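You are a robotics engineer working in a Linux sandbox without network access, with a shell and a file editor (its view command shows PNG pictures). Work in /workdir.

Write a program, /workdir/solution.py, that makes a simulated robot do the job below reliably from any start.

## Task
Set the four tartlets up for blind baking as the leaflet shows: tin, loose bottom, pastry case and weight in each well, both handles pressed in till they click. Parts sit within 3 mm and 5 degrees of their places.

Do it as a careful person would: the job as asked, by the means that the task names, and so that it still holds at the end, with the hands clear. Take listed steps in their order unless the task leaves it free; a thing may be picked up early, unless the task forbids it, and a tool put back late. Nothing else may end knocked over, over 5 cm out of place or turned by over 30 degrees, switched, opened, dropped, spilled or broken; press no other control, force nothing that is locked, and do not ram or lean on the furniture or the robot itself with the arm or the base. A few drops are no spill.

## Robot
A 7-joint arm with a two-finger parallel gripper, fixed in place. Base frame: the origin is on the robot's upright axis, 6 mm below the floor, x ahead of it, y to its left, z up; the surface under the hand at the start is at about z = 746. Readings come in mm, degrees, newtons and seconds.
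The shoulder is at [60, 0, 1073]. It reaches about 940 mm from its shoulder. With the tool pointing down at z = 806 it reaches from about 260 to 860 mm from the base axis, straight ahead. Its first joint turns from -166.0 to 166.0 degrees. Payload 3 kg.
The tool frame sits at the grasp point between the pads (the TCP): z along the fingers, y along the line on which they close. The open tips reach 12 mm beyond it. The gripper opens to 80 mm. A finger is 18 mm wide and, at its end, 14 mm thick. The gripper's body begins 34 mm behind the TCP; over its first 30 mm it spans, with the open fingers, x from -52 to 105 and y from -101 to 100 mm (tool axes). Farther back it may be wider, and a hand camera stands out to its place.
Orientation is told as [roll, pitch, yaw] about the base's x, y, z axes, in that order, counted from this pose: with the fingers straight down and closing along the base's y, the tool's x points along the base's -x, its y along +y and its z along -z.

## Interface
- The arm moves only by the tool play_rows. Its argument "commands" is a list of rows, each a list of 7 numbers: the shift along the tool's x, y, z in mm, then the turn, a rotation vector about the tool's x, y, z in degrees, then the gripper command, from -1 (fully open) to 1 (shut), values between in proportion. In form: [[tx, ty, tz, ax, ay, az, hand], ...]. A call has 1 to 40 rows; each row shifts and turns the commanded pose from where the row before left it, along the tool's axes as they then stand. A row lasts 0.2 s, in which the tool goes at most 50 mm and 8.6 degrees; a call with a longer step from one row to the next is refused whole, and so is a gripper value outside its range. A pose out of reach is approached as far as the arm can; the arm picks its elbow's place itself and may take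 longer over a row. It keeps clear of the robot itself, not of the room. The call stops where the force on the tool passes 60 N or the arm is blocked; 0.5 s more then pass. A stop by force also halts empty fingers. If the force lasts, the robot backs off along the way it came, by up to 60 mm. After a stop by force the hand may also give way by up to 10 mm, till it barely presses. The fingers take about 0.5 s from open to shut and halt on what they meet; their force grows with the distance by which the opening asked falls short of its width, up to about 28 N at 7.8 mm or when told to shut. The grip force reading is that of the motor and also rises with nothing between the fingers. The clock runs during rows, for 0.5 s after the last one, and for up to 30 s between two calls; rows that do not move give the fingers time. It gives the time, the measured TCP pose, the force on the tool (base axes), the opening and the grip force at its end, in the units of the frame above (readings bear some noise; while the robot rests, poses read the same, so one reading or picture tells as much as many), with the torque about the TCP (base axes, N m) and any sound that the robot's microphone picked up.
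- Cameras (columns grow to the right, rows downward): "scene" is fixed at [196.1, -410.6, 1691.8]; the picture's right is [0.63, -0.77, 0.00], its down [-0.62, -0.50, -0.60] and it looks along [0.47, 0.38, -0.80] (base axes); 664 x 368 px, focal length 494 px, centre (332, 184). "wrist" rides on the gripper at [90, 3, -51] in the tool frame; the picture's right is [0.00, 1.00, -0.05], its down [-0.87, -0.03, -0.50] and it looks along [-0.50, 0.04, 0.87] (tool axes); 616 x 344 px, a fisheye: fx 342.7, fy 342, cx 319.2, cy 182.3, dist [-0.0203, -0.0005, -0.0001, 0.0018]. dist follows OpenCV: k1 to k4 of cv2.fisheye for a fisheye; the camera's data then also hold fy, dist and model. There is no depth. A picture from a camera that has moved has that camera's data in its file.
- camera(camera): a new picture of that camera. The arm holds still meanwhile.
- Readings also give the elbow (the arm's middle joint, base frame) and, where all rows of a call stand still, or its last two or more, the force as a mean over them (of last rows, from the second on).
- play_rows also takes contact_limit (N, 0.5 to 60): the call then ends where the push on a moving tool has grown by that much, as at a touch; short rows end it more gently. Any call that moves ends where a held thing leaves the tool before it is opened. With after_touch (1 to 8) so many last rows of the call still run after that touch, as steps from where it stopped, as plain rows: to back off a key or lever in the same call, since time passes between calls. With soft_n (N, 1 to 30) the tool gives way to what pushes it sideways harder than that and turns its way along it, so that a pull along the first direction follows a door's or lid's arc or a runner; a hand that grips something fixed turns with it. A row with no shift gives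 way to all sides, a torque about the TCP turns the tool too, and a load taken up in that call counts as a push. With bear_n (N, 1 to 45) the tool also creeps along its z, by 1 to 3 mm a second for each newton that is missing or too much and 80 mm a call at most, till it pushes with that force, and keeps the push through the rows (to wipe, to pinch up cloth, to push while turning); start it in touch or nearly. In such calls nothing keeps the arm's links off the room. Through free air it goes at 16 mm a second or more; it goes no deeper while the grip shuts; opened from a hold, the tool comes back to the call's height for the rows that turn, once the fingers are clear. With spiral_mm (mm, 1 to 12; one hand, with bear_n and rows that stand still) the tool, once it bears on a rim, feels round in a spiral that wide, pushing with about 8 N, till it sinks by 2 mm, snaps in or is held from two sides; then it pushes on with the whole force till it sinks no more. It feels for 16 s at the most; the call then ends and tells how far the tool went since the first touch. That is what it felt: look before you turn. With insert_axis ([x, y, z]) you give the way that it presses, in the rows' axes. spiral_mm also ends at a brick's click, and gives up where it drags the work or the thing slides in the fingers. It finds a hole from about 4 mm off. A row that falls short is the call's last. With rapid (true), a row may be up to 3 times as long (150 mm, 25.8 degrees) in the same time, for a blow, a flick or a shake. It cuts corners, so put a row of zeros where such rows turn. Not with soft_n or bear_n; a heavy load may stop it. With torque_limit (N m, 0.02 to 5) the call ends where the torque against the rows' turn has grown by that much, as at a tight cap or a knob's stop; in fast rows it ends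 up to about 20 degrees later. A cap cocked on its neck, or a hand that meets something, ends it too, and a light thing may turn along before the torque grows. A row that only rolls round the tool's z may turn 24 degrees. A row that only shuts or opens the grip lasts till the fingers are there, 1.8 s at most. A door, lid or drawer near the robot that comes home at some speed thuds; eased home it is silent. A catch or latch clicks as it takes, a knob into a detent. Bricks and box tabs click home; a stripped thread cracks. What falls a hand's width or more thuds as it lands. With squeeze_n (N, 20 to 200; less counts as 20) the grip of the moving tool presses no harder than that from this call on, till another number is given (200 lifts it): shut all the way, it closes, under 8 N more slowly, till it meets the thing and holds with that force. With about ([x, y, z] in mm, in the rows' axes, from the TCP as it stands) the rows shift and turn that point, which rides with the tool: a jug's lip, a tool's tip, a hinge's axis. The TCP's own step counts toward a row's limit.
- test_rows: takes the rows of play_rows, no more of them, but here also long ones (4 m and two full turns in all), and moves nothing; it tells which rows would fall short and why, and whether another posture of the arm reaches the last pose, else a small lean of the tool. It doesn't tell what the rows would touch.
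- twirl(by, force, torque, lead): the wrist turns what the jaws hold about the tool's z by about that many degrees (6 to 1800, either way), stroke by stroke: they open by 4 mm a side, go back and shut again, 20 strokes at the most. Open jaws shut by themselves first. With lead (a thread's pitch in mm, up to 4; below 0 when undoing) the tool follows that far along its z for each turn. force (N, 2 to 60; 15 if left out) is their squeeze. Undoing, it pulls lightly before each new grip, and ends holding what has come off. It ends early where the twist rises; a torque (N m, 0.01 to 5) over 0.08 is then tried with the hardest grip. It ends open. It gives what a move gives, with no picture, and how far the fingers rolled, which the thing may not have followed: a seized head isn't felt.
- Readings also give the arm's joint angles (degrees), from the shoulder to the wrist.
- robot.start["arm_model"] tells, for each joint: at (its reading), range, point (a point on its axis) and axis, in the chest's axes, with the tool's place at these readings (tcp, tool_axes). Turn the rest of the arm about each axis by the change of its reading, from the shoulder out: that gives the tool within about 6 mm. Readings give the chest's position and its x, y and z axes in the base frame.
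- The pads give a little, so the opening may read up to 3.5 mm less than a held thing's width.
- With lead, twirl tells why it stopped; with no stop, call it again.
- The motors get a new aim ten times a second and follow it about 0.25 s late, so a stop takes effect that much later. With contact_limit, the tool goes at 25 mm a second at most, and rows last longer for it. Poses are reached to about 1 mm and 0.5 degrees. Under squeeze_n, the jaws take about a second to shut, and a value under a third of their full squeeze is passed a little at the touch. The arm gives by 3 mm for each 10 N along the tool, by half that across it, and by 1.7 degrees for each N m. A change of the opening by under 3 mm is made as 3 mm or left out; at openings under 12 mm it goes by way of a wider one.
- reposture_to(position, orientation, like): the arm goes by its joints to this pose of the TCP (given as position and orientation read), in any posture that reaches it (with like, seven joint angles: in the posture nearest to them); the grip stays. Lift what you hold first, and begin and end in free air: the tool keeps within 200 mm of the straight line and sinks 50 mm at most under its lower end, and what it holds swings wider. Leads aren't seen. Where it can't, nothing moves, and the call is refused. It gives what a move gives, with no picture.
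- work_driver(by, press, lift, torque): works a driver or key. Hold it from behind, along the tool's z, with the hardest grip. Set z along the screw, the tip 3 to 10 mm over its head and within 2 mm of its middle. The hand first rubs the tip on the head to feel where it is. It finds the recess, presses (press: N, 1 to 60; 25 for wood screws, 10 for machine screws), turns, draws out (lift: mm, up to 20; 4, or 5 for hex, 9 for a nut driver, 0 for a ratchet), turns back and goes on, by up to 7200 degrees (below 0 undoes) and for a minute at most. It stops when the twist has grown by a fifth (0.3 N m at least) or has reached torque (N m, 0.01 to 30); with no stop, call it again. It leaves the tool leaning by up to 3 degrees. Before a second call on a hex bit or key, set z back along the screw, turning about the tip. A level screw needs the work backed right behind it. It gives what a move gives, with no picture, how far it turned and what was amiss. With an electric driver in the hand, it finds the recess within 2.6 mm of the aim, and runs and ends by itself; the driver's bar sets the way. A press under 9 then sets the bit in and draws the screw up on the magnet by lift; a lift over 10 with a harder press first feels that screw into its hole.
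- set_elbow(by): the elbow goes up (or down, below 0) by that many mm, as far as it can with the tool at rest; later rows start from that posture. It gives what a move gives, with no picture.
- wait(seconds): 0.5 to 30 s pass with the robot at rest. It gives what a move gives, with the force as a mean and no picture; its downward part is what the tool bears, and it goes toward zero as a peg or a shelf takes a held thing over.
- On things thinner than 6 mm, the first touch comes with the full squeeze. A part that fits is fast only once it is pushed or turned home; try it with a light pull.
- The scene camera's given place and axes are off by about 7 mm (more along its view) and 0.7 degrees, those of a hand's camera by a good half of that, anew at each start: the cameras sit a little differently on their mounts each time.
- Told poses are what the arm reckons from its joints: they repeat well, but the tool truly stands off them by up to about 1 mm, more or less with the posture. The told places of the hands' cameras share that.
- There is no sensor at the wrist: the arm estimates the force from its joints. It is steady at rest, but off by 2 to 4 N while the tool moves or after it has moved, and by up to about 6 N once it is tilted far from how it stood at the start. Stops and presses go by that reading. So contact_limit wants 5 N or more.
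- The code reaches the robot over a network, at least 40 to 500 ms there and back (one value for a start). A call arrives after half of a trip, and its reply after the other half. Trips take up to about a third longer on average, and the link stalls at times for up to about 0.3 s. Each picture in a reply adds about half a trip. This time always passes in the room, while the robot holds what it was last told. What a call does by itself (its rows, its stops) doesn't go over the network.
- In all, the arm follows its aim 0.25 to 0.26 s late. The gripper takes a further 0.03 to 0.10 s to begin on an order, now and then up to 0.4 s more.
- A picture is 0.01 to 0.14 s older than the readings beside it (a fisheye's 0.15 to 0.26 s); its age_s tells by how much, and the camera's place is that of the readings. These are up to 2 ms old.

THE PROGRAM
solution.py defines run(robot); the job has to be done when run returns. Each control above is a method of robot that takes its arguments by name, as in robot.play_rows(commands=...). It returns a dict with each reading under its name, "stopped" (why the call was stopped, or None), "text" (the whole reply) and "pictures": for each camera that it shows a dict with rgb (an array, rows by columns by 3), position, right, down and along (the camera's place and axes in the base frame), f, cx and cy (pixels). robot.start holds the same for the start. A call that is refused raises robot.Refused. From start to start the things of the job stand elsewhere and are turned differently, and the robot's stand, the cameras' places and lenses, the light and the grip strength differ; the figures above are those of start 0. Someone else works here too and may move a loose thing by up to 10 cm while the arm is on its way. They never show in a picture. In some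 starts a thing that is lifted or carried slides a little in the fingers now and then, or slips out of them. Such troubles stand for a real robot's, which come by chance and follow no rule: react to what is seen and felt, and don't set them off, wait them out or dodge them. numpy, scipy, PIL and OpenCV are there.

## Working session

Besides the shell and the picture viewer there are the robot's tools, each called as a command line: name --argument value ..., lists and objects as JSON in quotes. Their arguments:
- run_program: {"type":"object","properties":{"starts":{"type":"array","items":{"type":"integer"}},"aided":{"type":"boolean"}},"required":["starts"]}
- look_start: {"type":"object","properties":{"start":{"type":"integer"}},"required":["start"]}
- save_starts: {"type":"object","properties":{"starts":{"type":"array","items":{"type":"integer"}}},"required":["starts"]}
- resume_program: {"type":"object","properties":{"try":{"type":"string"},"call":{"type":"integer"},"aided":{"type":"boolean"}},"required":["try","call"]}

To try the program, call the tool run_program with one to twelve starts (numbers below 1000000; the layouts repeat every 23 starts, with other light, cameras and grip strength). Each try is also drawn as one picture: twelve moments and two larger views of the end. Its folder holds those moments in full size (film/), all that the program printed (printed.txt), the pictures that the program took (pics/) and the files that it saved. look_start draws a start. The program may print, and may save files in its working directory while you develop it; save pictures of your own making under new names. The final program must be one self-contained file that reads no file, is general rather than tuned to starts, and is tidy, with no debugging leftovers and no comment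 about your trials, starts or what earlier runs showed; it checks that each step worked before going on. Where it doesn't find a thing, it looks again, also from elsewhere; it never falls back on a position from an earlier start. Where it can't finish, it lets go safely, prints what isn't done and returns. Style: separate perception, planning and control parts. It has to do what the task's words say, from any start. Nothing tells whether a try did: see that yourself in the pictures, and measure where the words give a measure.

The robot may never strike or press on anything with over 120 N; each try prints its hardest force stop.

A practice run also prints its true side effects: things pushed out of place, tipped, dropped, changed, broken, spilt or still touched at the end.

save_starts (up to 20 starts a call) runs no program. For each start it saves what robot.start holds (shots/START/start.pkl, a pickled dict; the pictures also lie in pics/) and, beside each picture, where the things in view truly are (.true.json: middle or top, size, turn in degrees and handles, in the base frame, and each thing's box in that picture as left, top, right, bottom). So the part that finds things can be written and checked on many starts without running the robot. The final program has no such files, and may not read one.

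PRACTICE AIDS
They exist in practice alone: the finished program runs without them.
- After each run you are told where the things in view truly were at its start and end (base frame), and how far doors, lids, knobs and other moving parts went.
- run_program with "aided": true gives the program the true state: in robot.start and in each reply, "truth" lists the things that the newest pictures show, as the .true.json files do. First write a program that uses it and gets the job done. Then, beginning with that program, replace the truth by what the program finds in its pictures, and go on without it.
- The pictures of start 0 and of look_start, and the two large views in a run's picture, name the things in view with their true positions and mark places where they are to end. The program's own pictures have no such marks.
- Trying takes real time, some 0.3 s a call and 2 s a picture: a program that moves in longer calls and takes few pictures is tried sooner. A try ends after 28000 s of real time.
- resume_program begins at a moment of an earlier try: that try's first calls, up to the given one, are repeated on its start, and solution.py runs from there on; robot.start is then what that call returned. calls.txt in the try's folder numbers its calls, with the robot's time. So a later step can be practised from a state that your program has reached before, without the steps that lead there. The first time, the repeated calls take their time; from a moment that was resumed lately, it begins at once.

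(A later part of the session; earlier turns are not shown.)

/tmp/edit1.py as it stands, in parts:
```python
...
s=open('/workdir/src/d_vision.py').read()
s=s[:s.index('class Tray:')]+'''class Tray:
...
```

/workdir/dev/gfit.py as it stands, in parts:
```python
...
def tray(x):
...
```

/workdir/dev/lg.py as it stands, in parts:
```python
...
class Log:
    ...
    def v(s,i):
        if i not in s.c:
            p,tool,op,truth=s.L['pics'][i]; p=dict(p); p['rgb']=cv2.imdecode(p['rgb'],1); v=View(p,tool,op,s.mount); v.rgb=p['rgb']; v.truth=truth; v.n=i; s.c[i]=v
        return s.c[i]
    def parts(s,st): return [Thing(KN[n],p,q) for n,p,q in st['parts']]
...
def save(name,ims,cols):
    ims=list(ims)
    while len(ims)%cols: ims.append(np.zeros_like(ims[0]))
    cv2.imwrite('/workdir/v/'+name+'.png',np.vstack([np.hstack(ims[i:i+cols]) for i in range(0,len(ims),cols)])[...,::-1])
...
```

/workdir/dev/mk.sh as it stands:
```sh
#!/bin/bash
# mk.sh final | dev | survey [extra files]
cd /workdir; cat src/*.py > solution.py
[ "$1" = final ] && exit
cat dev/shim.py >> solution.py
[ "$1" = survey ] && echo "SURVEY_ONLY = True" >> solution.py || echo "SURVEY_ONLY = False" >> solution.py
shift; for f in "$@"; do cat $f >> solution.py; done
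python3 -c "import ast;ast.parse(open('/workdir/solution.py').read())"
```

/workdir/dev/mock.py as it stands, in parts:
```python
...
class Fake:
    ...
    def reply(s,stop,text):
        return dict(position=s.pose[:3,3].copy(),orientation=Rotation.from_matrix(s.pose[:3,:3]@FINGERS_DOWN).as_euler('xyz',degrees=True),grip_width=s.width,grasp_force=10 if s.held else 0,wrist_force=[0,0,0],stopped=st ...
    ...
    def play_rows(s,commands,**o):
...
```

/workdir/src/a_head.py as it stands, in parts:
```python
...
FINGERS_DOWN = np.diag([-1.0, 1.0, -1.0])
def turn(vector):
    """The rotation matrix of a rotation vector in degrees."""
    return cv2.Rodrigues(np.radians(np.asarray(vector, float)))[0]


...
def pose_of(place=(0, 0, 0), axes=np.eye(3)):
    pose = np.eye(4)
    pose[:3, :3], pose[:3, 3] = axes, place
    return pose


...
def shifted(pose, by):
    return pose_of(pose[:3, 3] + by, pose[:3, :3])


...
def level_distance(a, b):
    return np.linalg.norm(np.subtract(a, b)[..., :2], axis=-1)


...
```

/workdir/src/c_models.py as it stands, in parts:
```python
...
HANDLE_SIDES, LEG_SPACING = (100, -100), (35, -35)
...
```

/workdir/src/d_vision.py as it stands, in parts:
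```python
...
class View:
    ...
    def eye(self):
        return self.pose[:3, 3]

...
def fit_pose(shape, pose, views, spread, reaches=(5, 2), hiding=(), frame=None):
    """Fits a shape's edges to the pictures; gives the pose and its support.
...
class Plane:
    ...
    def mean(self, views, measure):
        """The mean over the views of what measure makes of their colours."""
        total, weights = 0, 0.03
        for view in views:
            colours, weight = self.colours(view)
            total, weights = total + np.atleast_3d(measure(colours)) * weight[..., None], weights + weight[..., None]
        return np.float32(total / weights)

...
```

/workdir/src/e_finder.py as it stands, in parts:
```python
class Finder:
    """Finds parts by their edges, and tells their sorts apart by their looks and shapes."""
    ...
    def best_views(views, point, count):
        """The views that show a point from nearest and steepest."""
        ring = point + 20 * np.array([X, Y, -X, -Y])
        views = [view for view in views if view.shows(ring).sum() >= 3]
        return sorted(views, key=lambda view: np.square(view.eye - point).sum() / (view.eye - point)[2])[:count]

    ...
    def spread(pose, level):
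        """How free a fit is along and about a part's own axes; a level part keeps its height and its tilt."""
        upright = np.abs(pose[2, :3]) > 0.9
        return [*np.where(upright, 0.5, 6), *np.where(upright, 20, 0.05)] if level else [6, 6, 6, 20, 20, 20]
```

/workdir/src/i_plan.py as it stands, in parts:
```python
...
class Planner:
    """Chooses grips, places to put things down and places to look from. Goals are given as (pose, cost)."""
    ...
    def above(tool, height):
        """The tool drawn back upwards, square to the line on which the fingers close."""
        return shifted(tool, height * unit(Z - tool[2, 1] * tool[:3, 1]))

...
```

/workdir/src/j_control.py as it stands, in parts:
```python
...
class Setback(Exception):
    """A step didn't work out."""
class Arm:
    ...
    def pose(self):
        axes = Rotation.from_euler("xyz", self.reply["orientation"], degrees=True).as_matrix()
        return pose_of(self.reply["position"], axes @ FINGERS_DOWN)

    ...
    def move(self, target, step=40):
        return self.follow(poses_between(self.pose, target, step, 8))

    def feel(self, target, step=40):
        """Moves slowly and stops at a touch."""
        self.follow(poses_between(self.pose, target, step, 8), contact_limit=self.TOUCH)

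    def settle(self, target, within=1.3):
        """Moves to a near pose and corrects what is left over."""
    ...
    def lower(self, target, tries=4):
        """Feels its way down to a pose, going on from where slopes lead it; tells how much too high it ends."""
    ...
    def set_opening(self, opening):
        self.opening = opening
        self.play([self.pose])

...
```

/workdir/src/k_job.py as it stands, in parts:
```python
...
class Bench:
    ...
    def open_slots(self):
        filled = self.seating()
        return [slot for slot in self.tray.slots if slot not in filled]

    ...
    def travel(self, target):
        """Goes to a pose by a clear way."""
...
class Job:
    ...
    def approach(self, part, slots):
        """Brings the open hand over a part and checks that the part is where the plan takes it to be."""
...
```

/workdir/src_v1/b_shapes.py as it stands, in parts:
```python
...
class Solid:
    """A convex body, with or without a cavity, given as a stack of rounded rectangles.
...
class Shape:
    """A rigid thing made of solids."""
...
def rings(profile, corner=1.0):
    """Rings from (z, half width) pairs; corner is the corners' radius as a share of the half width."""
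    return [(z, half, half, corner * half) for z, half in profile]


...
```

```bash
cd /workdir && for s in 118 119 123 127 131; do echo == $s; awk '/inhand.*handle.*tilt [0-9]\./{p=1} /^PRESS|^REVIEW|^PART/{p=0} p' runs/013_start$s/out.txt | grep -v " pic \|w1[45]\." | sed 's/q\[.*//; s/row [0-9]*: the force.*//; s/ g[0-9.]* feel//; s/array//g' | tr -s ' ' | cut -c1-170; done;  sed -n '530,546p' runs/013_start119/out.txt | sed 's/q\[.*//' | tr -s ' '| cut -c1-170; sed -n '498,516p;539,548p' runs/013_start127/out.txt | sed 's/q\[.*//' | tr -s ' '| cut -c1-170
```

```text
== 118
 inhand 94 <handle [ 0.8 100.2 60.7] tilt 0.8 yaw -0.9 s1.34> (([-0.7, 0. , -0. ]), ([-1.2, 0. , -0.6])) 
 tray True [-0.7 0.1] 0.2
 t538 n1 [-37.2 106.8 47.8] lean 65 tw 90 e0.9/0.2 F[-0.3, 0.4, 2.9] w6.5 
 t540 n7 [-35.4 106.6 32.1] lean 65 tw 90 e0.9/0.2 F[2.7, -0.6, 3.1] w6.5 
 refit [95] <handle [ -1. 100.1 28.5] tilt 0.0 yaw 0.2 s0.95> -> <handle [ 1.5 99.9 23.4] tilt 4.3 yaw 0.6 s1.12> 
 inhand 105 <handle [ 0.7 -99. 61. ] tilt 1.0 yaw -179.2 s1.33> (([0.3, 0.2, 0.3]), ([1.1, 0. , 0.8])) 
 tray True [0.6 1.5] 0.1
 t626 n1 [ -34.9 -105.5 47.6] lean 66 tw -90 e0.2/0.6 F[0.9, 0.5, 1.6] w6.5 
 t627 n7 [ -34.3 -106.4 39.5] lean 65 tw -90 e7.8/0.1 F[-0.7, -1.5, 3.1] w6.5 STOP 
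 t629 n4 [ -34.8 -106.5 39.3] lean 65 tw -90 e7.6/0.1 F[0.4, 0.4, 1.8] w6.5 STOP 
 t630 n3 [ -35. -105.6 62.7] lean 65 tw -89 e1.1/0.4 F[-1.1, 0.6, 0.3] w6.5 g35.1 
 t631 n1 [ -35.2 -105.2 63.6] lean 65 tw -90 e0.5/0.5 F[0.0, 0.4, 0.9] w6.5 g35.0 
 inhand 106 <handle [ 0.2 -98.5 61.3] tilt 0.5 yaw 179.8 s1.35> (([ 0.1, 0.2, -0.4]), ([0.1, 0. , 0.1])) 
 tray True [1.1 0.5] -0.1
 t633 n1 [ -34.9 -108.4 47.9] lean 65 tw -90 e0.7/0.1 F[-0.3, 0.2, 1.4] w6.5 
 t635 n7 [ -34.7 -107.1 38.7] lean 65 tw -89 e7.3/0.4 F[0.6, 1.5, 2.3] w6.5 STOP 
 t636 n3 [ -35. -107.5 31.7] lean 65 tw -89 e0.5/0.2 F[-2.1, 2.4, 2.0] w6.5 
 refit [107] <handle [ 0.9 -99.5 28.4] tilt 0.0 yaw 179.9 s0.85> -> <handle [ 2.3 -99.5 24.5] tilt 3.1 yaw 179.1 s1.18> 
== 119
 inhand 98 <handle [-0.5 97.7 60. ] tilt 1.6 yaw 3.6 s1.23> (([-0.2, 0.2, 0.1]), ([3.6, 0. , 0.1])) 
 tray True [-0.6 0.5] -0.0
 t563 n1 [ 34.7 108. 47.4] lean 65 tw 87 e0.6/0.4 F[-0.3, 0.0, -1.5] w6.5 
 t565 n7 [ 35.4 107.9 31.8] lean 65 tw 88 e0.9/0.1 F[1.6, -2.9, 1.4] w6.5 
 refit [99] <handle [ -0.5 100.5 28.6] tilt 0.0 yaw -0.0 s0.84> -> <handle [-0.5 99.7 28.4] tilt 0.0 yaw 0.1 s1.11> 
 inhand 114 <handle [ -0.4 -101.1 58.8] tilt 2.3 yaw 176.5 s1.34> (([-2.2, -0.1, 2.5]), ([-3.1, -2.5, 1.4])) 
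 tray True [-0.5 -0.4] 0.1
 t670 n1 [ -34.8 -109.3 50.3] lean 67 tw -86 e0.4/0.3 F[-1.9, 0.7, 0.1] w6.5 
 t672 n7 [ -34.5 -109. 34. ] lean 68 tw -86 e0.6/0.3 F[-1.0, 0.9, -0.8] w6.5 
 refit [115] <handle [ -0.2 -100.4 28.5] tilt 0.0 yaw -179.9 s0.85> -> <handle [ 0.4 -98.8 28.4] tilt 0.0 yaw -179.9 s1.10> 
== 123
 inhand 85 <handle [ -0.5 -98. 59.6] tilt 1.2 yaw -176.0 s1.40> (([-0.7, 0. , 0.7]), ([ 3.9, 0. , -0.7])) 
 tray True [-0.2 0.4] -0.3
 t461 n1 [ -36. -108.1 48.7] lean 65 tw -93 e0.7/0.4 F[1.3, 3.8, -3.6] w6.5 
 t463 n7 [ -35.7 -107.1 33.1] lean 65 tw -93 e0.5/0.3 F[-0.6, 2.1, -4.3] w6.5 
 refit [86] <handle [ -0.6 -99.6 28.5] tilt 0.0 yaw 179.7 s0.92> -> <handle [ 1. -99. 25.8] tilt 2.9 yaw 178.9 s1.27> 
 inhand 93 <handle [ 0.9 98. 60.6] tilt 0.6 yaw 3.3 s1.32> (([-0.1, -0.1, 1.1]), ([ 3.1, -0. , -1.2])) 
 tray True [-0.1 0.1] -0.4
 t534 n1 [ 35.6 109.8 49. ] lean 65 tw 87 e0.7/0.5 F[1.9, 0.8, 3.9] w6.5 
 t536 n7 [ 36.6 109.8 41.9] lean 65 tw 86 e9.5/0.2 F[0.7, 1.6, 4.1] w6.5 STOP 
 t537 n4 [ 36.1 109.9 41.9] lean 65 tw 86 e9.5/0.0 F[0.8, 1.0, 4.1] w6.5 STOP 
 t538 n2 [ 36. 109.3 63.6] lean 65 tw 86 e0.8/0.0 F[0.7, 0.7, 3.4] w6.5 g40.1 
 t539 n1 [ 36. 109.4 63.6] lean 65 tw 86 e0.3/0.2 F[0.6, 0.7, 3.5] w6.5 g39.5 
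 inhand 94 <handle [ 1. 100.3 60.3] tilt 0.3 yaw -0.5 s1.32> (([-0.5, -0.1, -0.2]), ([ 0.1, -0. , 0.1])) 
 tray True [-0.3 -0.3] -0.2
 t541 n1 [ 35.3 110.5 49.1] lean 65 tw 87 e0.4/0.3 F[1.2, 2.0, 4.5] w6.5 
 t543 n7 [ 35.4 111. 41.8] lean 65 tw 87 e9.1/0.3 F[1.2, 0.7, 5.5] w6.5 STOP 
 t544 n4 [ 35.3 110.6 41.9] lean 65 tw 87 e9.1/0.5 F[1.1, 0.5, 4.8] w6.5 STOP 
 t545 n2 [ 35.3 111. 63.6] lean 65 tw 87 e0.8/0.0 F[1.0, 1.1, 3.2] w6.5 g40.2 
 t546 n1 [ 35.4 109.2 64.4] lean 65 tw 87 e0.3/0.3 F[0.4, 1.5, 3.8] w6.5 g40.4 
 inhand 95 <handle [ 0.4 99.8 61.5] tilt 0.3 yaw -0.1 s1.35> (([ 0.1, -0. , -0.1]), ([-0.1, -0. , -0.2])) 
 tray True [0.1 0.8] -0.3
 t548 n1 [ 36.1 108.2 48.8] lean 65 tw 86 e0.4/0.5 F[1.5, 0.7, 4.7] w6.5 
 t550 n7 [ 35.7 107.1 32.7] lean 65 tw 87 e1.1/0.1 F[0.9, -0.3, 5.6] w6.5 
 refit [96] <handle [ 0.6 100.7 28.6] tilt 0.0 yaw -0.3 s0.94> -> <handle [ 0.8 99.4 28.4] tilt 0.0 yaw 0.0 s1.12> 
== 127
 inhand 90 <handle [ 0.8 -98.9 60.6] tilt 0.7 yaw -176.1 s1.26> (([-0.3, 0.2, 0.3]), ([ 3.5, 0. , -0.9])) 
 tray True [0.7 0.2] -0.2
 t528 n1 [ -35.7 -107.7 47.1] lean 64 tw -93 e0.7/0.3 F[-0.7, -1.0, 0.6] w6.8 
 t530 n7 [ -35.1 -107.4 38.7] lean 65 tw -93 e7.2/0.4 F[-2.1, -1.6, -1.4] w6.8 STOP 
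 t531 n3 [ -34.6 -107.6 36.9] lean 65 tw -93 e5.4/0.1 F[-0.8, -1.1, 0.0] w6.8 STOP 
 t532 n3 [ -34.5 -107.5 32.2] lean 65 tw -93 e0.8/0.0 F[0.0, -2.9, 0.2] w6.8 
 refit [91] <handle [ 0.3 -99.8 28.5] tilt 0.0 yaw 179.8 s0.89> -> <handle [ 2.7 -98.3 25.1] tilt 3.4 yaw 179.2 s1.23> 
 inhand 120 <handle [ 0.5 96.6 60.2] tilt 1.6 yaw -3.8 s1.21> (([-0.3, -0.3, 0.3]), ([-4.3, 0. , 0.2])) 
 tray True [-1.5 -0. ] -0.8
 t704 n1 [-36.4 109.3 46.8] lean 65 tw 92 e1.1/0.3 F[0.4, 2.4, 1.6] w6.8 
 t705 n1 [-35.2 107.6 47.2] lean 65 tw 92 e1.0/0.3 F[0.6, 3.2, 1.1] w6.8 
 t706 n1 [-35.5 108.9 47.1] lean 65 tw 92 e0.3/0.3 F[1.3, 4.1, 2.0] w6.8 
 t708 n7 [-35.8 108.6 39.1] lean 64 tw 92 e7.9/0.5 F[-0.2, 2.7, 2.4] w6.8 STOP 
 t710 n4 [-35.6 108.6 30.9] lean 64 tw 92 e0.4/0.1 F[0.0, 2.1, 0.9] w6.8 
 refit [121] <handle [-0.1 99.9 28.5] tilt 0.0 yaw -0.8 s0.93> -> <handle [ 1.8 99.4 25. ] tilt 3.3 yaw -0.1 s1.17> 
== 131
 inhand 188 <handle [ -0.6 -98.9 61.5] tilt 0.8 yaw -176.4 s1.27> (([-0.8, 0. , -0.5]), ([ 2.6, -0. , -2.3])) 
 tray True [-0.9 -3.5] 0.1
 t892 n1 [ -35.6 -107.8 48.7] lean 65 tw -94 e0.6/0.3 F[-2.7, 2.0, -2.3] w6.2 
 t894 n7 [ -35.9 -108.2 37.4] lean 65 tw -94 e4.9/0.7 F[-3.0, 2.6, -1.7] w6.2 STOP 
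 t895 n2 [ -35.8 -108.1 32.5] lean 65 tw -94 e0.1/0.7 F[-1.9, 3.1, -1.5] w6.2 
 refit [189] <handle [ -0.8 -103.5 28.7] tilt 0.0 yaw -179.9 s0.85> -> <handle [ -0.4 -102.7 24.9] tilt 0.8 yaw -179.7 s1.16> 
 plan PARK cost 51.6 w14.0 o29 pick [-146.6 -318.3 6.6] lean 0 tw 25
 t591 n14 [-107.6 -278.2 97.3] lean 31 tw 26 e2.8/0.3 F[-0.7, 2.0, 1.5] w29.1 g0.1 
 pic 100
 t593 n5 [-147.3 -318.3 51.2] lean 0 tw 25 e0.8/0.4 F[-0.2, -0.5, -1.2] w29.1 g0.1 
 pic 101
 refit [100, 101] <handle [-155.5 -299.3 0.6] tilt 90.0 yaw -154.7 s0.82> -> <handle [-157.6 -299.4 0.4] tilt 90.0 yaw -154.1 s0.86> 
 t595 n1 [-148. -318.3 30.9] lean 0 tw 26 e0.7/0.2 F[-0.2, 1.0, -0.2] w29.1 g0.2 feel 
 t596 n1 [-148.8 -318.2 11.5] lean 0 tw 26 e0.4/0.2 F[1.1, 1.4, -1.4] w29.1 g0.1 feel 
 t598 n4 [-148.7 -317.9 6.4] lean 0 tw 26 e4.1/0.5 F[-0.5, 1.5, 0.2] w29.1 g0.0 feel STOP row 4: the force on the tool changed by as much a 
 t599 n1 [-148.7 -317.8 6.4] lean 0 tw 26 e0.1/0.0 F[-0.7, 2.0, -0.4] w15.1 g57.2 
 t601 n4 [-148.9 -318.7 46.8] lean 1 tw 26 e1.1/0.4 F[-1.4, 1.3, -1.2] w15.1 g57.2 
 t603 n16 [-150.2 -297.3 91.4] lean 0 tw 20 e290.3/79.8 F[-1.8, 0.2, 0.6] w0.0 g43.6 
Trying again: the arm stopped in row 3: the held thing left the tool; the commanded pose is now the measured one.
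 t604 n1 [-149.8 -297. 91.3] lean 0 tw 20 e0.5/0.1 F[-1.0, 0.4, 0.2] w22.9 g0.1 
REVIEW [-157.3 -277.6 85.3] ()
 t606 n5 [-133.9 -282.8 114.2] lean 15 tw 52 e1.3/0.1 F[-0.2, 0.7, -1.3] w22.9 g0.0 
 pic 102
 plan PARK cost 22.8 w14.0 o22 pick [-205.2 329.6 6.3] lean 7 tw 132
 t574 n18 [-183. 385.8 99.5] lean 33 tw 92 e0.9/0.1 F[-0.7, 3.1, 1.3] w22.0 g0.0 
 pic 95
 t577 n8 [-207.1 326.7 50.9] lean 6 tw 133 e1.0/0.4 F[0.3, 0.6, 2.5] w22.0 g0.1 
 pic 96
 refit [95, 96] <handle [-179.5 333.4 -0.3] tilt 94.6 yaw 132.4 s0.96> -> <handle [-179.4 332. 2.3] tilt 91.7 yaw 132.2 s0.87> 
PART <handle [-179.4 332. 2.3] tilt 91.7 yaw 132.2 s0.87>
 plan direct cost 26.5 w5.9 o21 pick [-157.7 304.6 9.5] lean 27 tw 42
 t582 n13 [-159.3 304.1 53.7] lean 27 tw 42 e1.7/0.6 F[-2.7, -0.2, 0.3] w22.0 g0.1 
 pic 97
 refit [95, 96, 97] <handle [-179.4 332. 2.3] tilt 91.7 yaw 132.2 s0.87> -> <handle [-179.6 332.2 2. ] tilt 90.0 yaw 132.4 s0.83> 
 t584 n1 [-157.3 305.1 33.9] lean 25 tw 42 e0.4/0.3 F[-0.7, -0.5, 0.9] w22.0 g0.0 feel 
 t585 n1 [-157.6 305.6 13.9] lean 25 tw 42 e0.7/0.2 F[-2.0, 1.1, 2.2] w22.0 g0.1 feel 
 t587 n4 [-157.1 304.1 8.8] lean 25 tw 42 e4.2/0.2 F[-3.8, 1.2, 3.6] w22.0 g0.1 feel STOP row 4: the force on the tool changed by as much a 
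 t588 n1 [-157.6 305.1 8.8] lean 25 tw 42 e1.2/0.0 F[-0.7, 1.3, 0.8] w6.8 g31.3 
 t590 n4 [-157.7 304.1 47. ] lean 25 tw 42 e1.2/0.1 F[0.0, -0.6, 0.8] w6.8 g31.1 
 t592 n15 [-55.2 201.4 67.4] lean 27 tw 68 e130.4/47.5 F[-0.5, 2.6, -0.7] w0.0 g24.0 
Trying again: the arm stopped in row 8: the held thing left the tool; the commanded pose is now the measured one.
 t593 n1 [-55.3 201.8 67.6] lean 28 tw 68 e0.5/0.2 F[0.0, 1.4, 2.3] w15.0 g0.1 
 plan PARK cost 15.0 w14.0 o29 pick [-119.4 211.1 7.7] lean 0 tw 159
 t623 n13 [-119.3 211.1 52.4] lean 0 tw 159 e0.4/0.1 F[-0.7, 1.0, 0.6] w29.0 g0.1 
 pic 106
 refit [104, 105, 106] <handle [-97.9 225.3 1.7] tilt 90.0 yaw 158.9 s0.85> -> <handle [-97.9 225.4 1.7] tilt 90.0 yaw 159.1 s0.73> 
 t625 n1 [-119.3 211.2 32.6] lean 0 tw 159 e0.2/0.5 F[0.4, 0.6, 0.4] w29.0 g0.0 feel 
 t626 n1 [-119.7 211.4 7.5] lean 0 tw 159 e0.5/0.1 F[-1.7, -0.9, 2.7] w29.0 g0.1 feel 
 t628 n1 [-119.8 210.7 8.5] lean 0 tw 159 e1.2/0.2 F[-2.6, -0.7, 4.6] w16.2 g30.2 
 t629 n4 [-119.3 211.6 46.7] lean 0 tw 159 e1.6/0.2 F[-0.8, 0.6, 1.6] w0.0 g24.0 STOP row 4: the held thing left the tool; the commande 
Trying again: the handle slipped out.
 t631 n1 [-119.2 211.6 46.7] lean 0 tw 159 e0.1/0.0 F[-1.1, 0.4, 1.2] w23.0 g0.0 
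```

```bash
cd /workdir
cat runs/013_start115/printed.txt | cut -c1-300; cd dev; cat > x5.py <<'E'
def experiment(job):
    arm,b=job.arm,job.bench
    def rows(ws):
        arm.reply=arm.robot.play_rows(commands=[[0]*6+[1-w/40] for w in ws]); arm.opening=ws[-1]
        print('X',ws,arm.reply['t'],arm.width,arm.reply['grasp_force'],arm.reply['stopped'])
    cases=sorted([p for p in b.parts if p.kind.family=='case'],key=lambda p:(p.kind.form!='square',level_distance(p.middle,arm.pose[:3,3])))
    S=[[[54,51,48],[48],[60]]*4+[[54,51,48]],
       [[w] for w in (54,51,48,45,45,48,48,51,54,51,48)],
       [[w] for w in (55.5,52.5,49.5,46.5,43.5,43.5,46.5,49.5,52.5,49.5,46.5)],
       [[56,53,50,47],[47],[60],[53,47],[47],[60],[50,47],[47],[60],[56,55,54,53,52,51,50,49,48,47]]]
    for p,seq in zip(cases,S):
        plan,_=job.approach(p,[s for s in b.open_slots() if s.kind is p.kind])
        arm.settle(Planner.above(plan.pick,25)); arm.feel(plan.pick)
        for ws in seq: rows(ws)
        arm.move(Planner.above(plan.pick,30),12); print('X lifted',arm.width,arm.reply['grasp_force']); arm.feel(Planner.above(plan.pick,1)); arm.set_opening(62); arm.move(Planner.above(plan.pick,45))
    tool=b.tray.board@pose_of([0,90,12],FINGERS_DOWN); arm.opening=0; b.travel(shifted(tool,50*Z))
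    for k in range(2):
        arm.settle(shifted(tool,10*Z)); arm.lower(shifted(tool,-10*Z),1); print('X touch',arm.pose[2,3]-tool[2,3])
    arm.move(shifted(tool,80*Z))
    raise Setback('experiment over')
E
python3 resume.py 013_start115 72 && ./mk.sh dev dev/_state.py dev/x5.py
```

```text
148 pics cpu 181 ["square bottom wasn't gripped.", 'square case slipped out.', 'round case slipped out.', "handle doesn't go in."] Done.
call 221 state plan square case 72
```

resume_program --try "013_start115" --call 221

```text
start 115: the program ran to its end; ended at 526 s after 86 calls; force stops 0; side effects: tt case4 broken; picture: runs/014_start115/film.png
truly, at the start (base frame, mm): round tartlet tin middle [825.0, 218.0, 767.0], turned 5.0 degrees; round tin bottom middle [750.0, 387.0, 770.0], turned -96.0 degrees; round pastry case middle [725.0, -166.0, 768.0], turned 136.0 degrees; round pie weight middle [598.0, -328.0, 776.0], turned 150.0 degrees; square tartlet tin middle [655.0, -147.0, 767.0], turned -141.0 degrees; square tin bottom middle [636.0, 315.0, 770.0], turned -79.0 degrees; square pastry case middle [794.0, 279.0, 768.0], turned -56.0 degrees; square pie weight middle [668.0, -210.0, 776.0], turned 115.0 degrees; square tartlet tin middle [729.0, 223.0, 767.0], turned 33.0 degrees; square tin bottom middle [628.0, 227.0, 770.0], turned -117.0 degrees; square pastry case middle [735.0, -365.0, 768.0], turned 23.0 degrees; square pie weight middle [470.0, -14.0, 764.0], turned 99.0 degrees; round tartlet tin middle [731.0, -275.0, 767.0], turned -135.0 degrees; round tin bottom middle [733.0, 299.0, 770.0], turned -90.0 degrees; round pastry case middle [826.0, 377.0, 768.0], turned -171.0 degrees; round pie weight middle [530.0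, 99.0, 776.0], turned 177.0 degrees
truly, at the end (base frame, mm): round tartlet tin middle [753.0, 70.0, 774.0], turned -20.0 degrees; round tin bottom middle [664.0, 4.0, 767.0], turned -89.0 degrees; round pastry case middle [725.0, -166.0, 768.0], turned 137.0 degrees; round pie weight middle [598.0, -328.0, 776.0], turned 150.0 degrees; square tartlet tin middle [741.0, -8.0, 774.0], turned -99.0 degrees; square tin bottom middle [741.0, -8.0, 767.0], turned -99.0 degrees; square pastry case middle [795.0, 279.0, 768.0], turned -57.0 degrees; square pie weight middle [668.0, -210.0, 776.0], turned 115.0 degrees; square tartlet tin middle [676.0, 81.0, 774.0], turned -9.0 degrees; square tin bottom middle [676.0, 82.0, 767.0], turned -98.0 degrees; square pastry case middle [735.0, -364.0, 768.0], turned 24.0 degrees; square pie weight middle [470.0, -14.0, 764.0], turned 99.0 degrees; round tartlet tin middle [664.0, 3.0, 774.0], turned -144.0 degrees; round tin bottom middle [753.0, 70.0, 767.0], turned -99.0 degrees; round pastry case middle [824.0, 378.0, 768.0], turned -171.0 degrees; round pie weight middle [530.0, 99.0, 776.0], turned 177.0 degrees
5 pics cpu 7 [] Not done: round case not in place; round case not in place; round weight not in place; round weight not in place; square case not in place; square case not in place; square weight not in place; square
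```

```bash
cd /workdir; grep "^X\|^PART\|CRASH\|Stopped" runs/014*/out.txt | cut -c1-110
```

```text
PART <square case [ 47.1 253.4   3.3] tilt 0.0 yaw 41.9 s0.99>
X [54, 51, 48] 396.9 45.9 3.5 None
X [48] 398.3 48.2 2.1 None
X [60] 399.2 60.4 0.2 None
X [54, 51, 48] 401.0 46.9 2.5 None
X [48] 401.9 46.9 2.4 None
X [60] 402.9 59.7 0.0 None
X [54, 51, 48] 404.9 47.9 1.9 None
X [48] 405.9 47.9 2.1 None
X [60] 406.9 60.1 0.0 None
X [54, 51, 48] 409.0 47.9 1.3 None
X [48] 409.9 47.9 2.2 None
X [60] 411.0 60.1 0.1 None
X [54, 51, 48] 413.0 47.9 1.3 None
X lifted 47.9 2.9
PART <square case [  88.7 -392.4    3.1] tilt 0.0 yaw 31.3 s0.92>
X [54] 428.4 54.1 0.1 None
X [51] 429.9 51.2 0.1 None
X [48] 430.8 45.5 3.9 None
X [45] 431.9 42.9 7.7 None
X [45] 433.3 44.2 5.2 None
X [48] 434.7 48.2 0.0 None
X [48] 435.6 48.2 0.8 None
X [51] 437.0 51.2 0.0 None
X [54] 438.4 54.5 0.0 None
X [51] 439.3 51.2 0.0 None
X [48] 440.8 48.5 0.2 None
X lifted 47.9 0.1
PART <round case [ 63.3 354.8   3.1] tilt 0.0 yaw 9.0 s0.80>
X [55.5] 462.2 55.8 0.1 None
X [52.5] 463.6 52.8 0.4 None
X [49.5] 464.5 47.2 2.1 None
X [46.5] 465.6 46.5 2.9 stopped in row 1: the held thing left the tool; the commanded pose is now the measured
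X [43.5] 466.8 43.6 1.5 stopped in row 1: the held thing left the tool; the commanded pose is now the measured
X [43.5] 467.8 43.6 2.1 None
X [46.5] 468.7 46.9 0.8 None
X [49.5] 470.1 49.8 0.0 None
X [52.5] 471.0 52.8 0.1 None
X [49.5] 471.9 49.8 0.0 None
X [46.5] 472.9 44.6 1.6 stopped in row 1: the held thing left the tool; the commanded pose is now the measured
X lifted 47.9 0.0
PART <round case [  48.1 -197.5    3.3] tilt 0.0 yaw 9.0 s1.02>
X [56, 53, 50, 47] 489.0 44.6 3.7 stopped in row 4: the held thing left the tool; the commanded pose is now th
X [47] 490.4 47.5 1.4 None
X [60] 491.3 60.4 0.0 None
X [53, 47] 492.7 45.9 1.3 stopped in row 2: the held thing left the tool; the commanded pose is now the measur
X [47] 493.6 45.9 2.3 None
X [60] 494.5 60.1 0.0 None
X [50, 47] 496.8 46.9 12.8 None
X [47] 498.2 46.9 2.0 None
X [60] 499.3 60.1 0.1 None
X [56, 55, 54, 53, 52, 51, 50, 49, 48, 47] 507.0 47.2 1.5 None
X lifted 47.2 0.7
X touch 0.5599620428149592
X touch 0.5599620428149592
Stopped: experiment over.
```

```bash
cd /workdir/dev; cat > x5.py <<'E'
def experiment(job):
    arm,b=job.arm,job.bench
    def rows(ws,**k):
        arm.reply=arm.robot.play_rows(commands=[[0]*6+[1-w/40] for w in ws],**k); arm.opening=ws[-1]
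        return f"{arm.width}/{arm.reply['grasp_force']}{'!' if arm.reply['stopped'] else ''}"
    cases=sorted([p for p in b.parts if p.kind.family=='case'],key=lambda p:(p.kind.form!='square',level_distance(p.middle,arm.pose[:3,3])))
    S=[([49],200),([49],20),([50],200),([55,52,49],20)]
    for p,(ws,sq) in zip(cases,S):
        plan,_=job.approach(p,[s for s in b.open_slots() if s.kind is p.kind])
        arm.settle(Planner.above(plan.pick,25)); arm.feel(plan.pick); out=[]
        for k in range(10):
            rows([67],squeeze_n=sq); out.append(rows(ws)+'>'+rows([ws[-1] if k%2 else min(ws[-1],arm.width)]))
        print('X',ws,sq,*out)
        arm.move(Planner.above(plan.pick,30),12); print('X lifted',arm.width,arm.reply['grasp_force']); arm.feel(Planner.above(plan.pick,1)); arm.set_opening(62); arm.move(Planner.above(plan.pick,45))
    raise Setback('experiment over')
E
./mk.sh dev dev/_state.py dev/x5.py
```

```text
(no output)
```

resume_program --try "013_start115" --call 221

```text
start 115: the program ran to its end; ended at 595 s after 155 calls; force stops 0; side effects: none; picture: runs/015_start115/film.png
truly, at the start (base frame, mm): round tartlet tin middle [825.0, 218.0, 767.0], turned 5.0 degrees; round tin bottom middle [750.0, 387.0, 770.0], turned -96.0 degrees; round pastry case middle [725.0, -166.0, 768.0], turned 136.0 degrees; round pie weight middle [598.0, -328.0, 776.0], turned 150.0 degrees; square tartlet tin middle [655.0, -147.0, 767.0], turned -141.0 degrees; square tin bottom middle [636.0, 315.0, 770.0], turned -79.0 degrees; square pastry case middle [794.0, 279.0, 768.0], turned -56.0 degrees; square pie weight middle [668.0, -210.0, 776.0], turned 115.0 degrees; square tartlet tin middle [729.0, 223.0, 767.0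], turned 33.0 degrees; square tin bottom middle [628.0, 227.0, 770.0], turned -117.0 degrees; square pastry case middle [735.0, -365.0, 768.0], turned 23.0 degrees; square pie weight middle [470.0, -14.0, 764.0], turned 99.0 degrees; round tartlet tin middle [731.0, -275.0, 767.0], turned -135.0 degrees; round tin bottom middle [733.0, 299.0, 770.0], turned -90.0 degrees; round pastry case middle [826.0, 377.0, 768.0], turned -171.0 degrees; round pie weight middle [530.0, 99.0, 776.0], turned 177.0 degrees
truly, at the end (base frame, mm): round tartlet tin middle [753.0, 70.0, 774.0], turned -20.0 degrees; round tin bottom middle [664.0, 4.0, 767.0], turned -89.0 degrees; round pastry case middle [726.0, -166.0, 768.0], turned 138.0 degrees; round pie weight middle [598.0, -328.0, 776.0], turned 150.0 degrees; square tartlet tin middle [741.0, -8.0, 774.0], turned -99.0 degrees; square tin bottom middle [741.0, -8.0, 767.0], turned -99.0 degrees; square pastry case middle [795.0, 279.0, 768.0], turned -56.0 degrees; square pie weight middle [668.0, -210.0, 776.0], turned 115.0 degrees; square tartlet tin middle [676.0, 81.0, 774.0], turned -9.0 degrees; square tin bottom middle [676.0, 82.0, 767.0], turned -98.0 degrees; square pastry case middle [736.0, -365.0, 768.0], turned 23.0 degrees; square pie weight middle [470.0, -14.0, 764.0], turned 99.0 degrees; round tartlet tin middle [663.0, 3.0, 774.0], turned -144.0 degrees; round tin bottom middle [752.0, 70.0, 767.0], turned -99.0 degrees; round pastry case middle [826.0, 377.0, 768.0], turned -171.0 degrees; round pie weight middle [530.0, 99.0, 776.0], turned 177.0 degrees
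5 pics cpu 7 [] Not done: round case not in place; round case not in place; round weight not in place; round weight not in place; square case not in place; square case not in place; square weight not in place; square
```

```bash
cd /workdir; grep "^X\|CRASH" runs/015*/out.txt
```

```text
X [49] 200 48.8/2.0!>48.8/1.4 47.5/2.7>47.5/2.6 48.8/1.6!>48.8/2.0 49.2/1.6>49.2/1.8 48.8/1.0>48.8/1.2 48.8/1.6>48.8/1.3 49.2/1.1>49.2/0.5 49.5/1.2>49.2/0.6 47.5/1.6>47.5/1.1 48.8/0.6>48.8/0.9
X lifted 48.8 1.1
X [49] 20 47.9/2.3>47.9/3.0 47.5/2.2!>47.5/2.6 47.9/2.4!>47.9/2.2 48.2/2.1>47.9/1.5 47.5/1.4>47.5/2.2 46.9/44.3>48.8/1.6 48.8/0.9>48.8/1.2 47.9/2.5>47.5/1.1 47.9/1.4>47.5/2.0 48.8/0.8>48.8/1.0
X lifted 48.8 0.4
X [50] 200 49.5/0.0!>49.8/1.5 48.2/1.8!>48.5/2.1 48.8/0.7!>48.8/2.1 49.8/0.8!>49.8/0.7 48.2/1.1!>48.5/2.0 48.8/1.2!>48.8/1.4 48.8/1.3!>48.8/1.6 48.5/1.8!>48.8/1.9 49.8/0.3!>49.8/1.4 50.2/0.2!>50.5/0.9
X lifted 50.5 1.6
X [55, 52, 49] 20 47.5/2.0!>47.5/1.8 48.5/2.3>48.2/1.2! 47.9/1.7!>47.9/1.9 48.2/2.8!>48.8/1.0 48.5/2.6!>51.2/1.5 48.8/1.3>48.8/1.1 48.8/0.1!>49.2/1.3 47.9/2.6>47.9/1.7 48.8/0.8>48.8/1.0 48.8/0.0!>49.2/1.0
X lifted 49.2 1.1
```

```bash
cd /workdir
cd dev; cat > t32.py <<'E'
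from lg import *
from scipy.optimize import minimize
def shape(a,h,w,c,e,zc,r):
    ends=[(a-e,h,w,c),(a-0.29*e,h-0.29*e,w-0.29*e,max(.3,c-0.29*e)),(a,h-e,w-e,max(.3,c-e))]
    bar=Solid([(-x,*ring) for x,*ring in ends[::-1]]+ends,frame=pose_of([0,0,zc],turn([0,90,0])))
    return Shape(bar,*[Solid(rings([(0,r-.8),(1.5,r),(zc-h,r)]),frame=pose_of([x,0,0])) for x in LEG_SPACING])
D=[];ims=[]
for s,dz in ((118,-.4),(119,.5),(123,.6),(127,-.5),(115,-.1)):
    L=Log(f'013_start{s}'); st=L.states[-1]; T=st['tray'][0]
    for y in (100,-100):
        vs=[L.v(i) for i in range(L.n-3,L.n)]; D.append((T@pose_of([0,y,0.5]),vs,[1,1,.3,.02,.02,1]))
    n=L.states[0]['npic']
    for p in L.parts(L.states[0]):
        if p.kind.family=='handle' and abs(p.pose[2,1])>.999:
            k=min([q['npic'] for q in L.states if q['tag']=='plan handle'])
            vs=Finder.best_views([L.v(i) for i in list(range(1,n))+[k,k+1]],p.middle,4); D.append((p.pose,vs,Finder.spread(p.pose,True)))
print(len(D))
def score(x):
    sh=shape(*x); return -np.mean([fit_pose(sh,p,vs,sp,(2,1))[1] for p,vs,sp in D])
x=np.array([43.8,7,8,3.3,2.8,49,3]);print(score(x))
for it in range(2):
  for k in range(7):
    sc={d:score(x+d*np.eye(7)[k]) for d in (-1,-.5,0,.5,1)}; print(k,x[k],np.round(list(sc.values()),3).tolist()); x[k]+=min(sc,key=sc.get)
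print(x)
L=Log('013_start115')
save('a',[cv2.resize(L.v(i).rgb,None,fx=1,fy=1) for i in (127,128,141,L.n-2)],2)
E
OMP_NUM_THREADS=1 python3 t32.py
```

```text
15
-0.4995726556520651
0 43.8 [-0.524, -0.519, -0.5, -0.481, -0.473]
1 7.0 [-0.484, -0.517, -0.524, -0.497, -0.452]
2 8.0 [-0.456, -0.522, -0.524, -0.457, -0.442]
3 3.3 [-0.477, -0.505, -0.524, -0.529, -0.52]
4 2.8 [-0.522, -0.527, -0.529, -0.528, -0.52]
5 49.0 [-0.539, -0.539, -0.529, -0.513, -0.489]
6 3.0 [-0.539, -0.538, -0.539, -0.537, -0.525]
0 42.8 [-0.507, -0.526, -0.539, -0.537, -0.517]
1 7.0 [-0.466, -0.512, -0.539, -0.54, -0.498]
2 8.0 [-0.479, -0.543, -0.54, -0.466, -0.46]
3 3.8 [-0.533, -0.546, -0.543, -0.527, -0.502]
4 2.8 [-0.537, -0.543, -0.546, -0.542, -0.532]
5 48.0 [-0.529, -0.543, -0.546, -0.543, -0.534]
6 3.0 [-0.547, -0.549, -0.546, -0.542, -0.53]
[42.8  7.5  7.5  3.3  2.8 48.   2.5]
```

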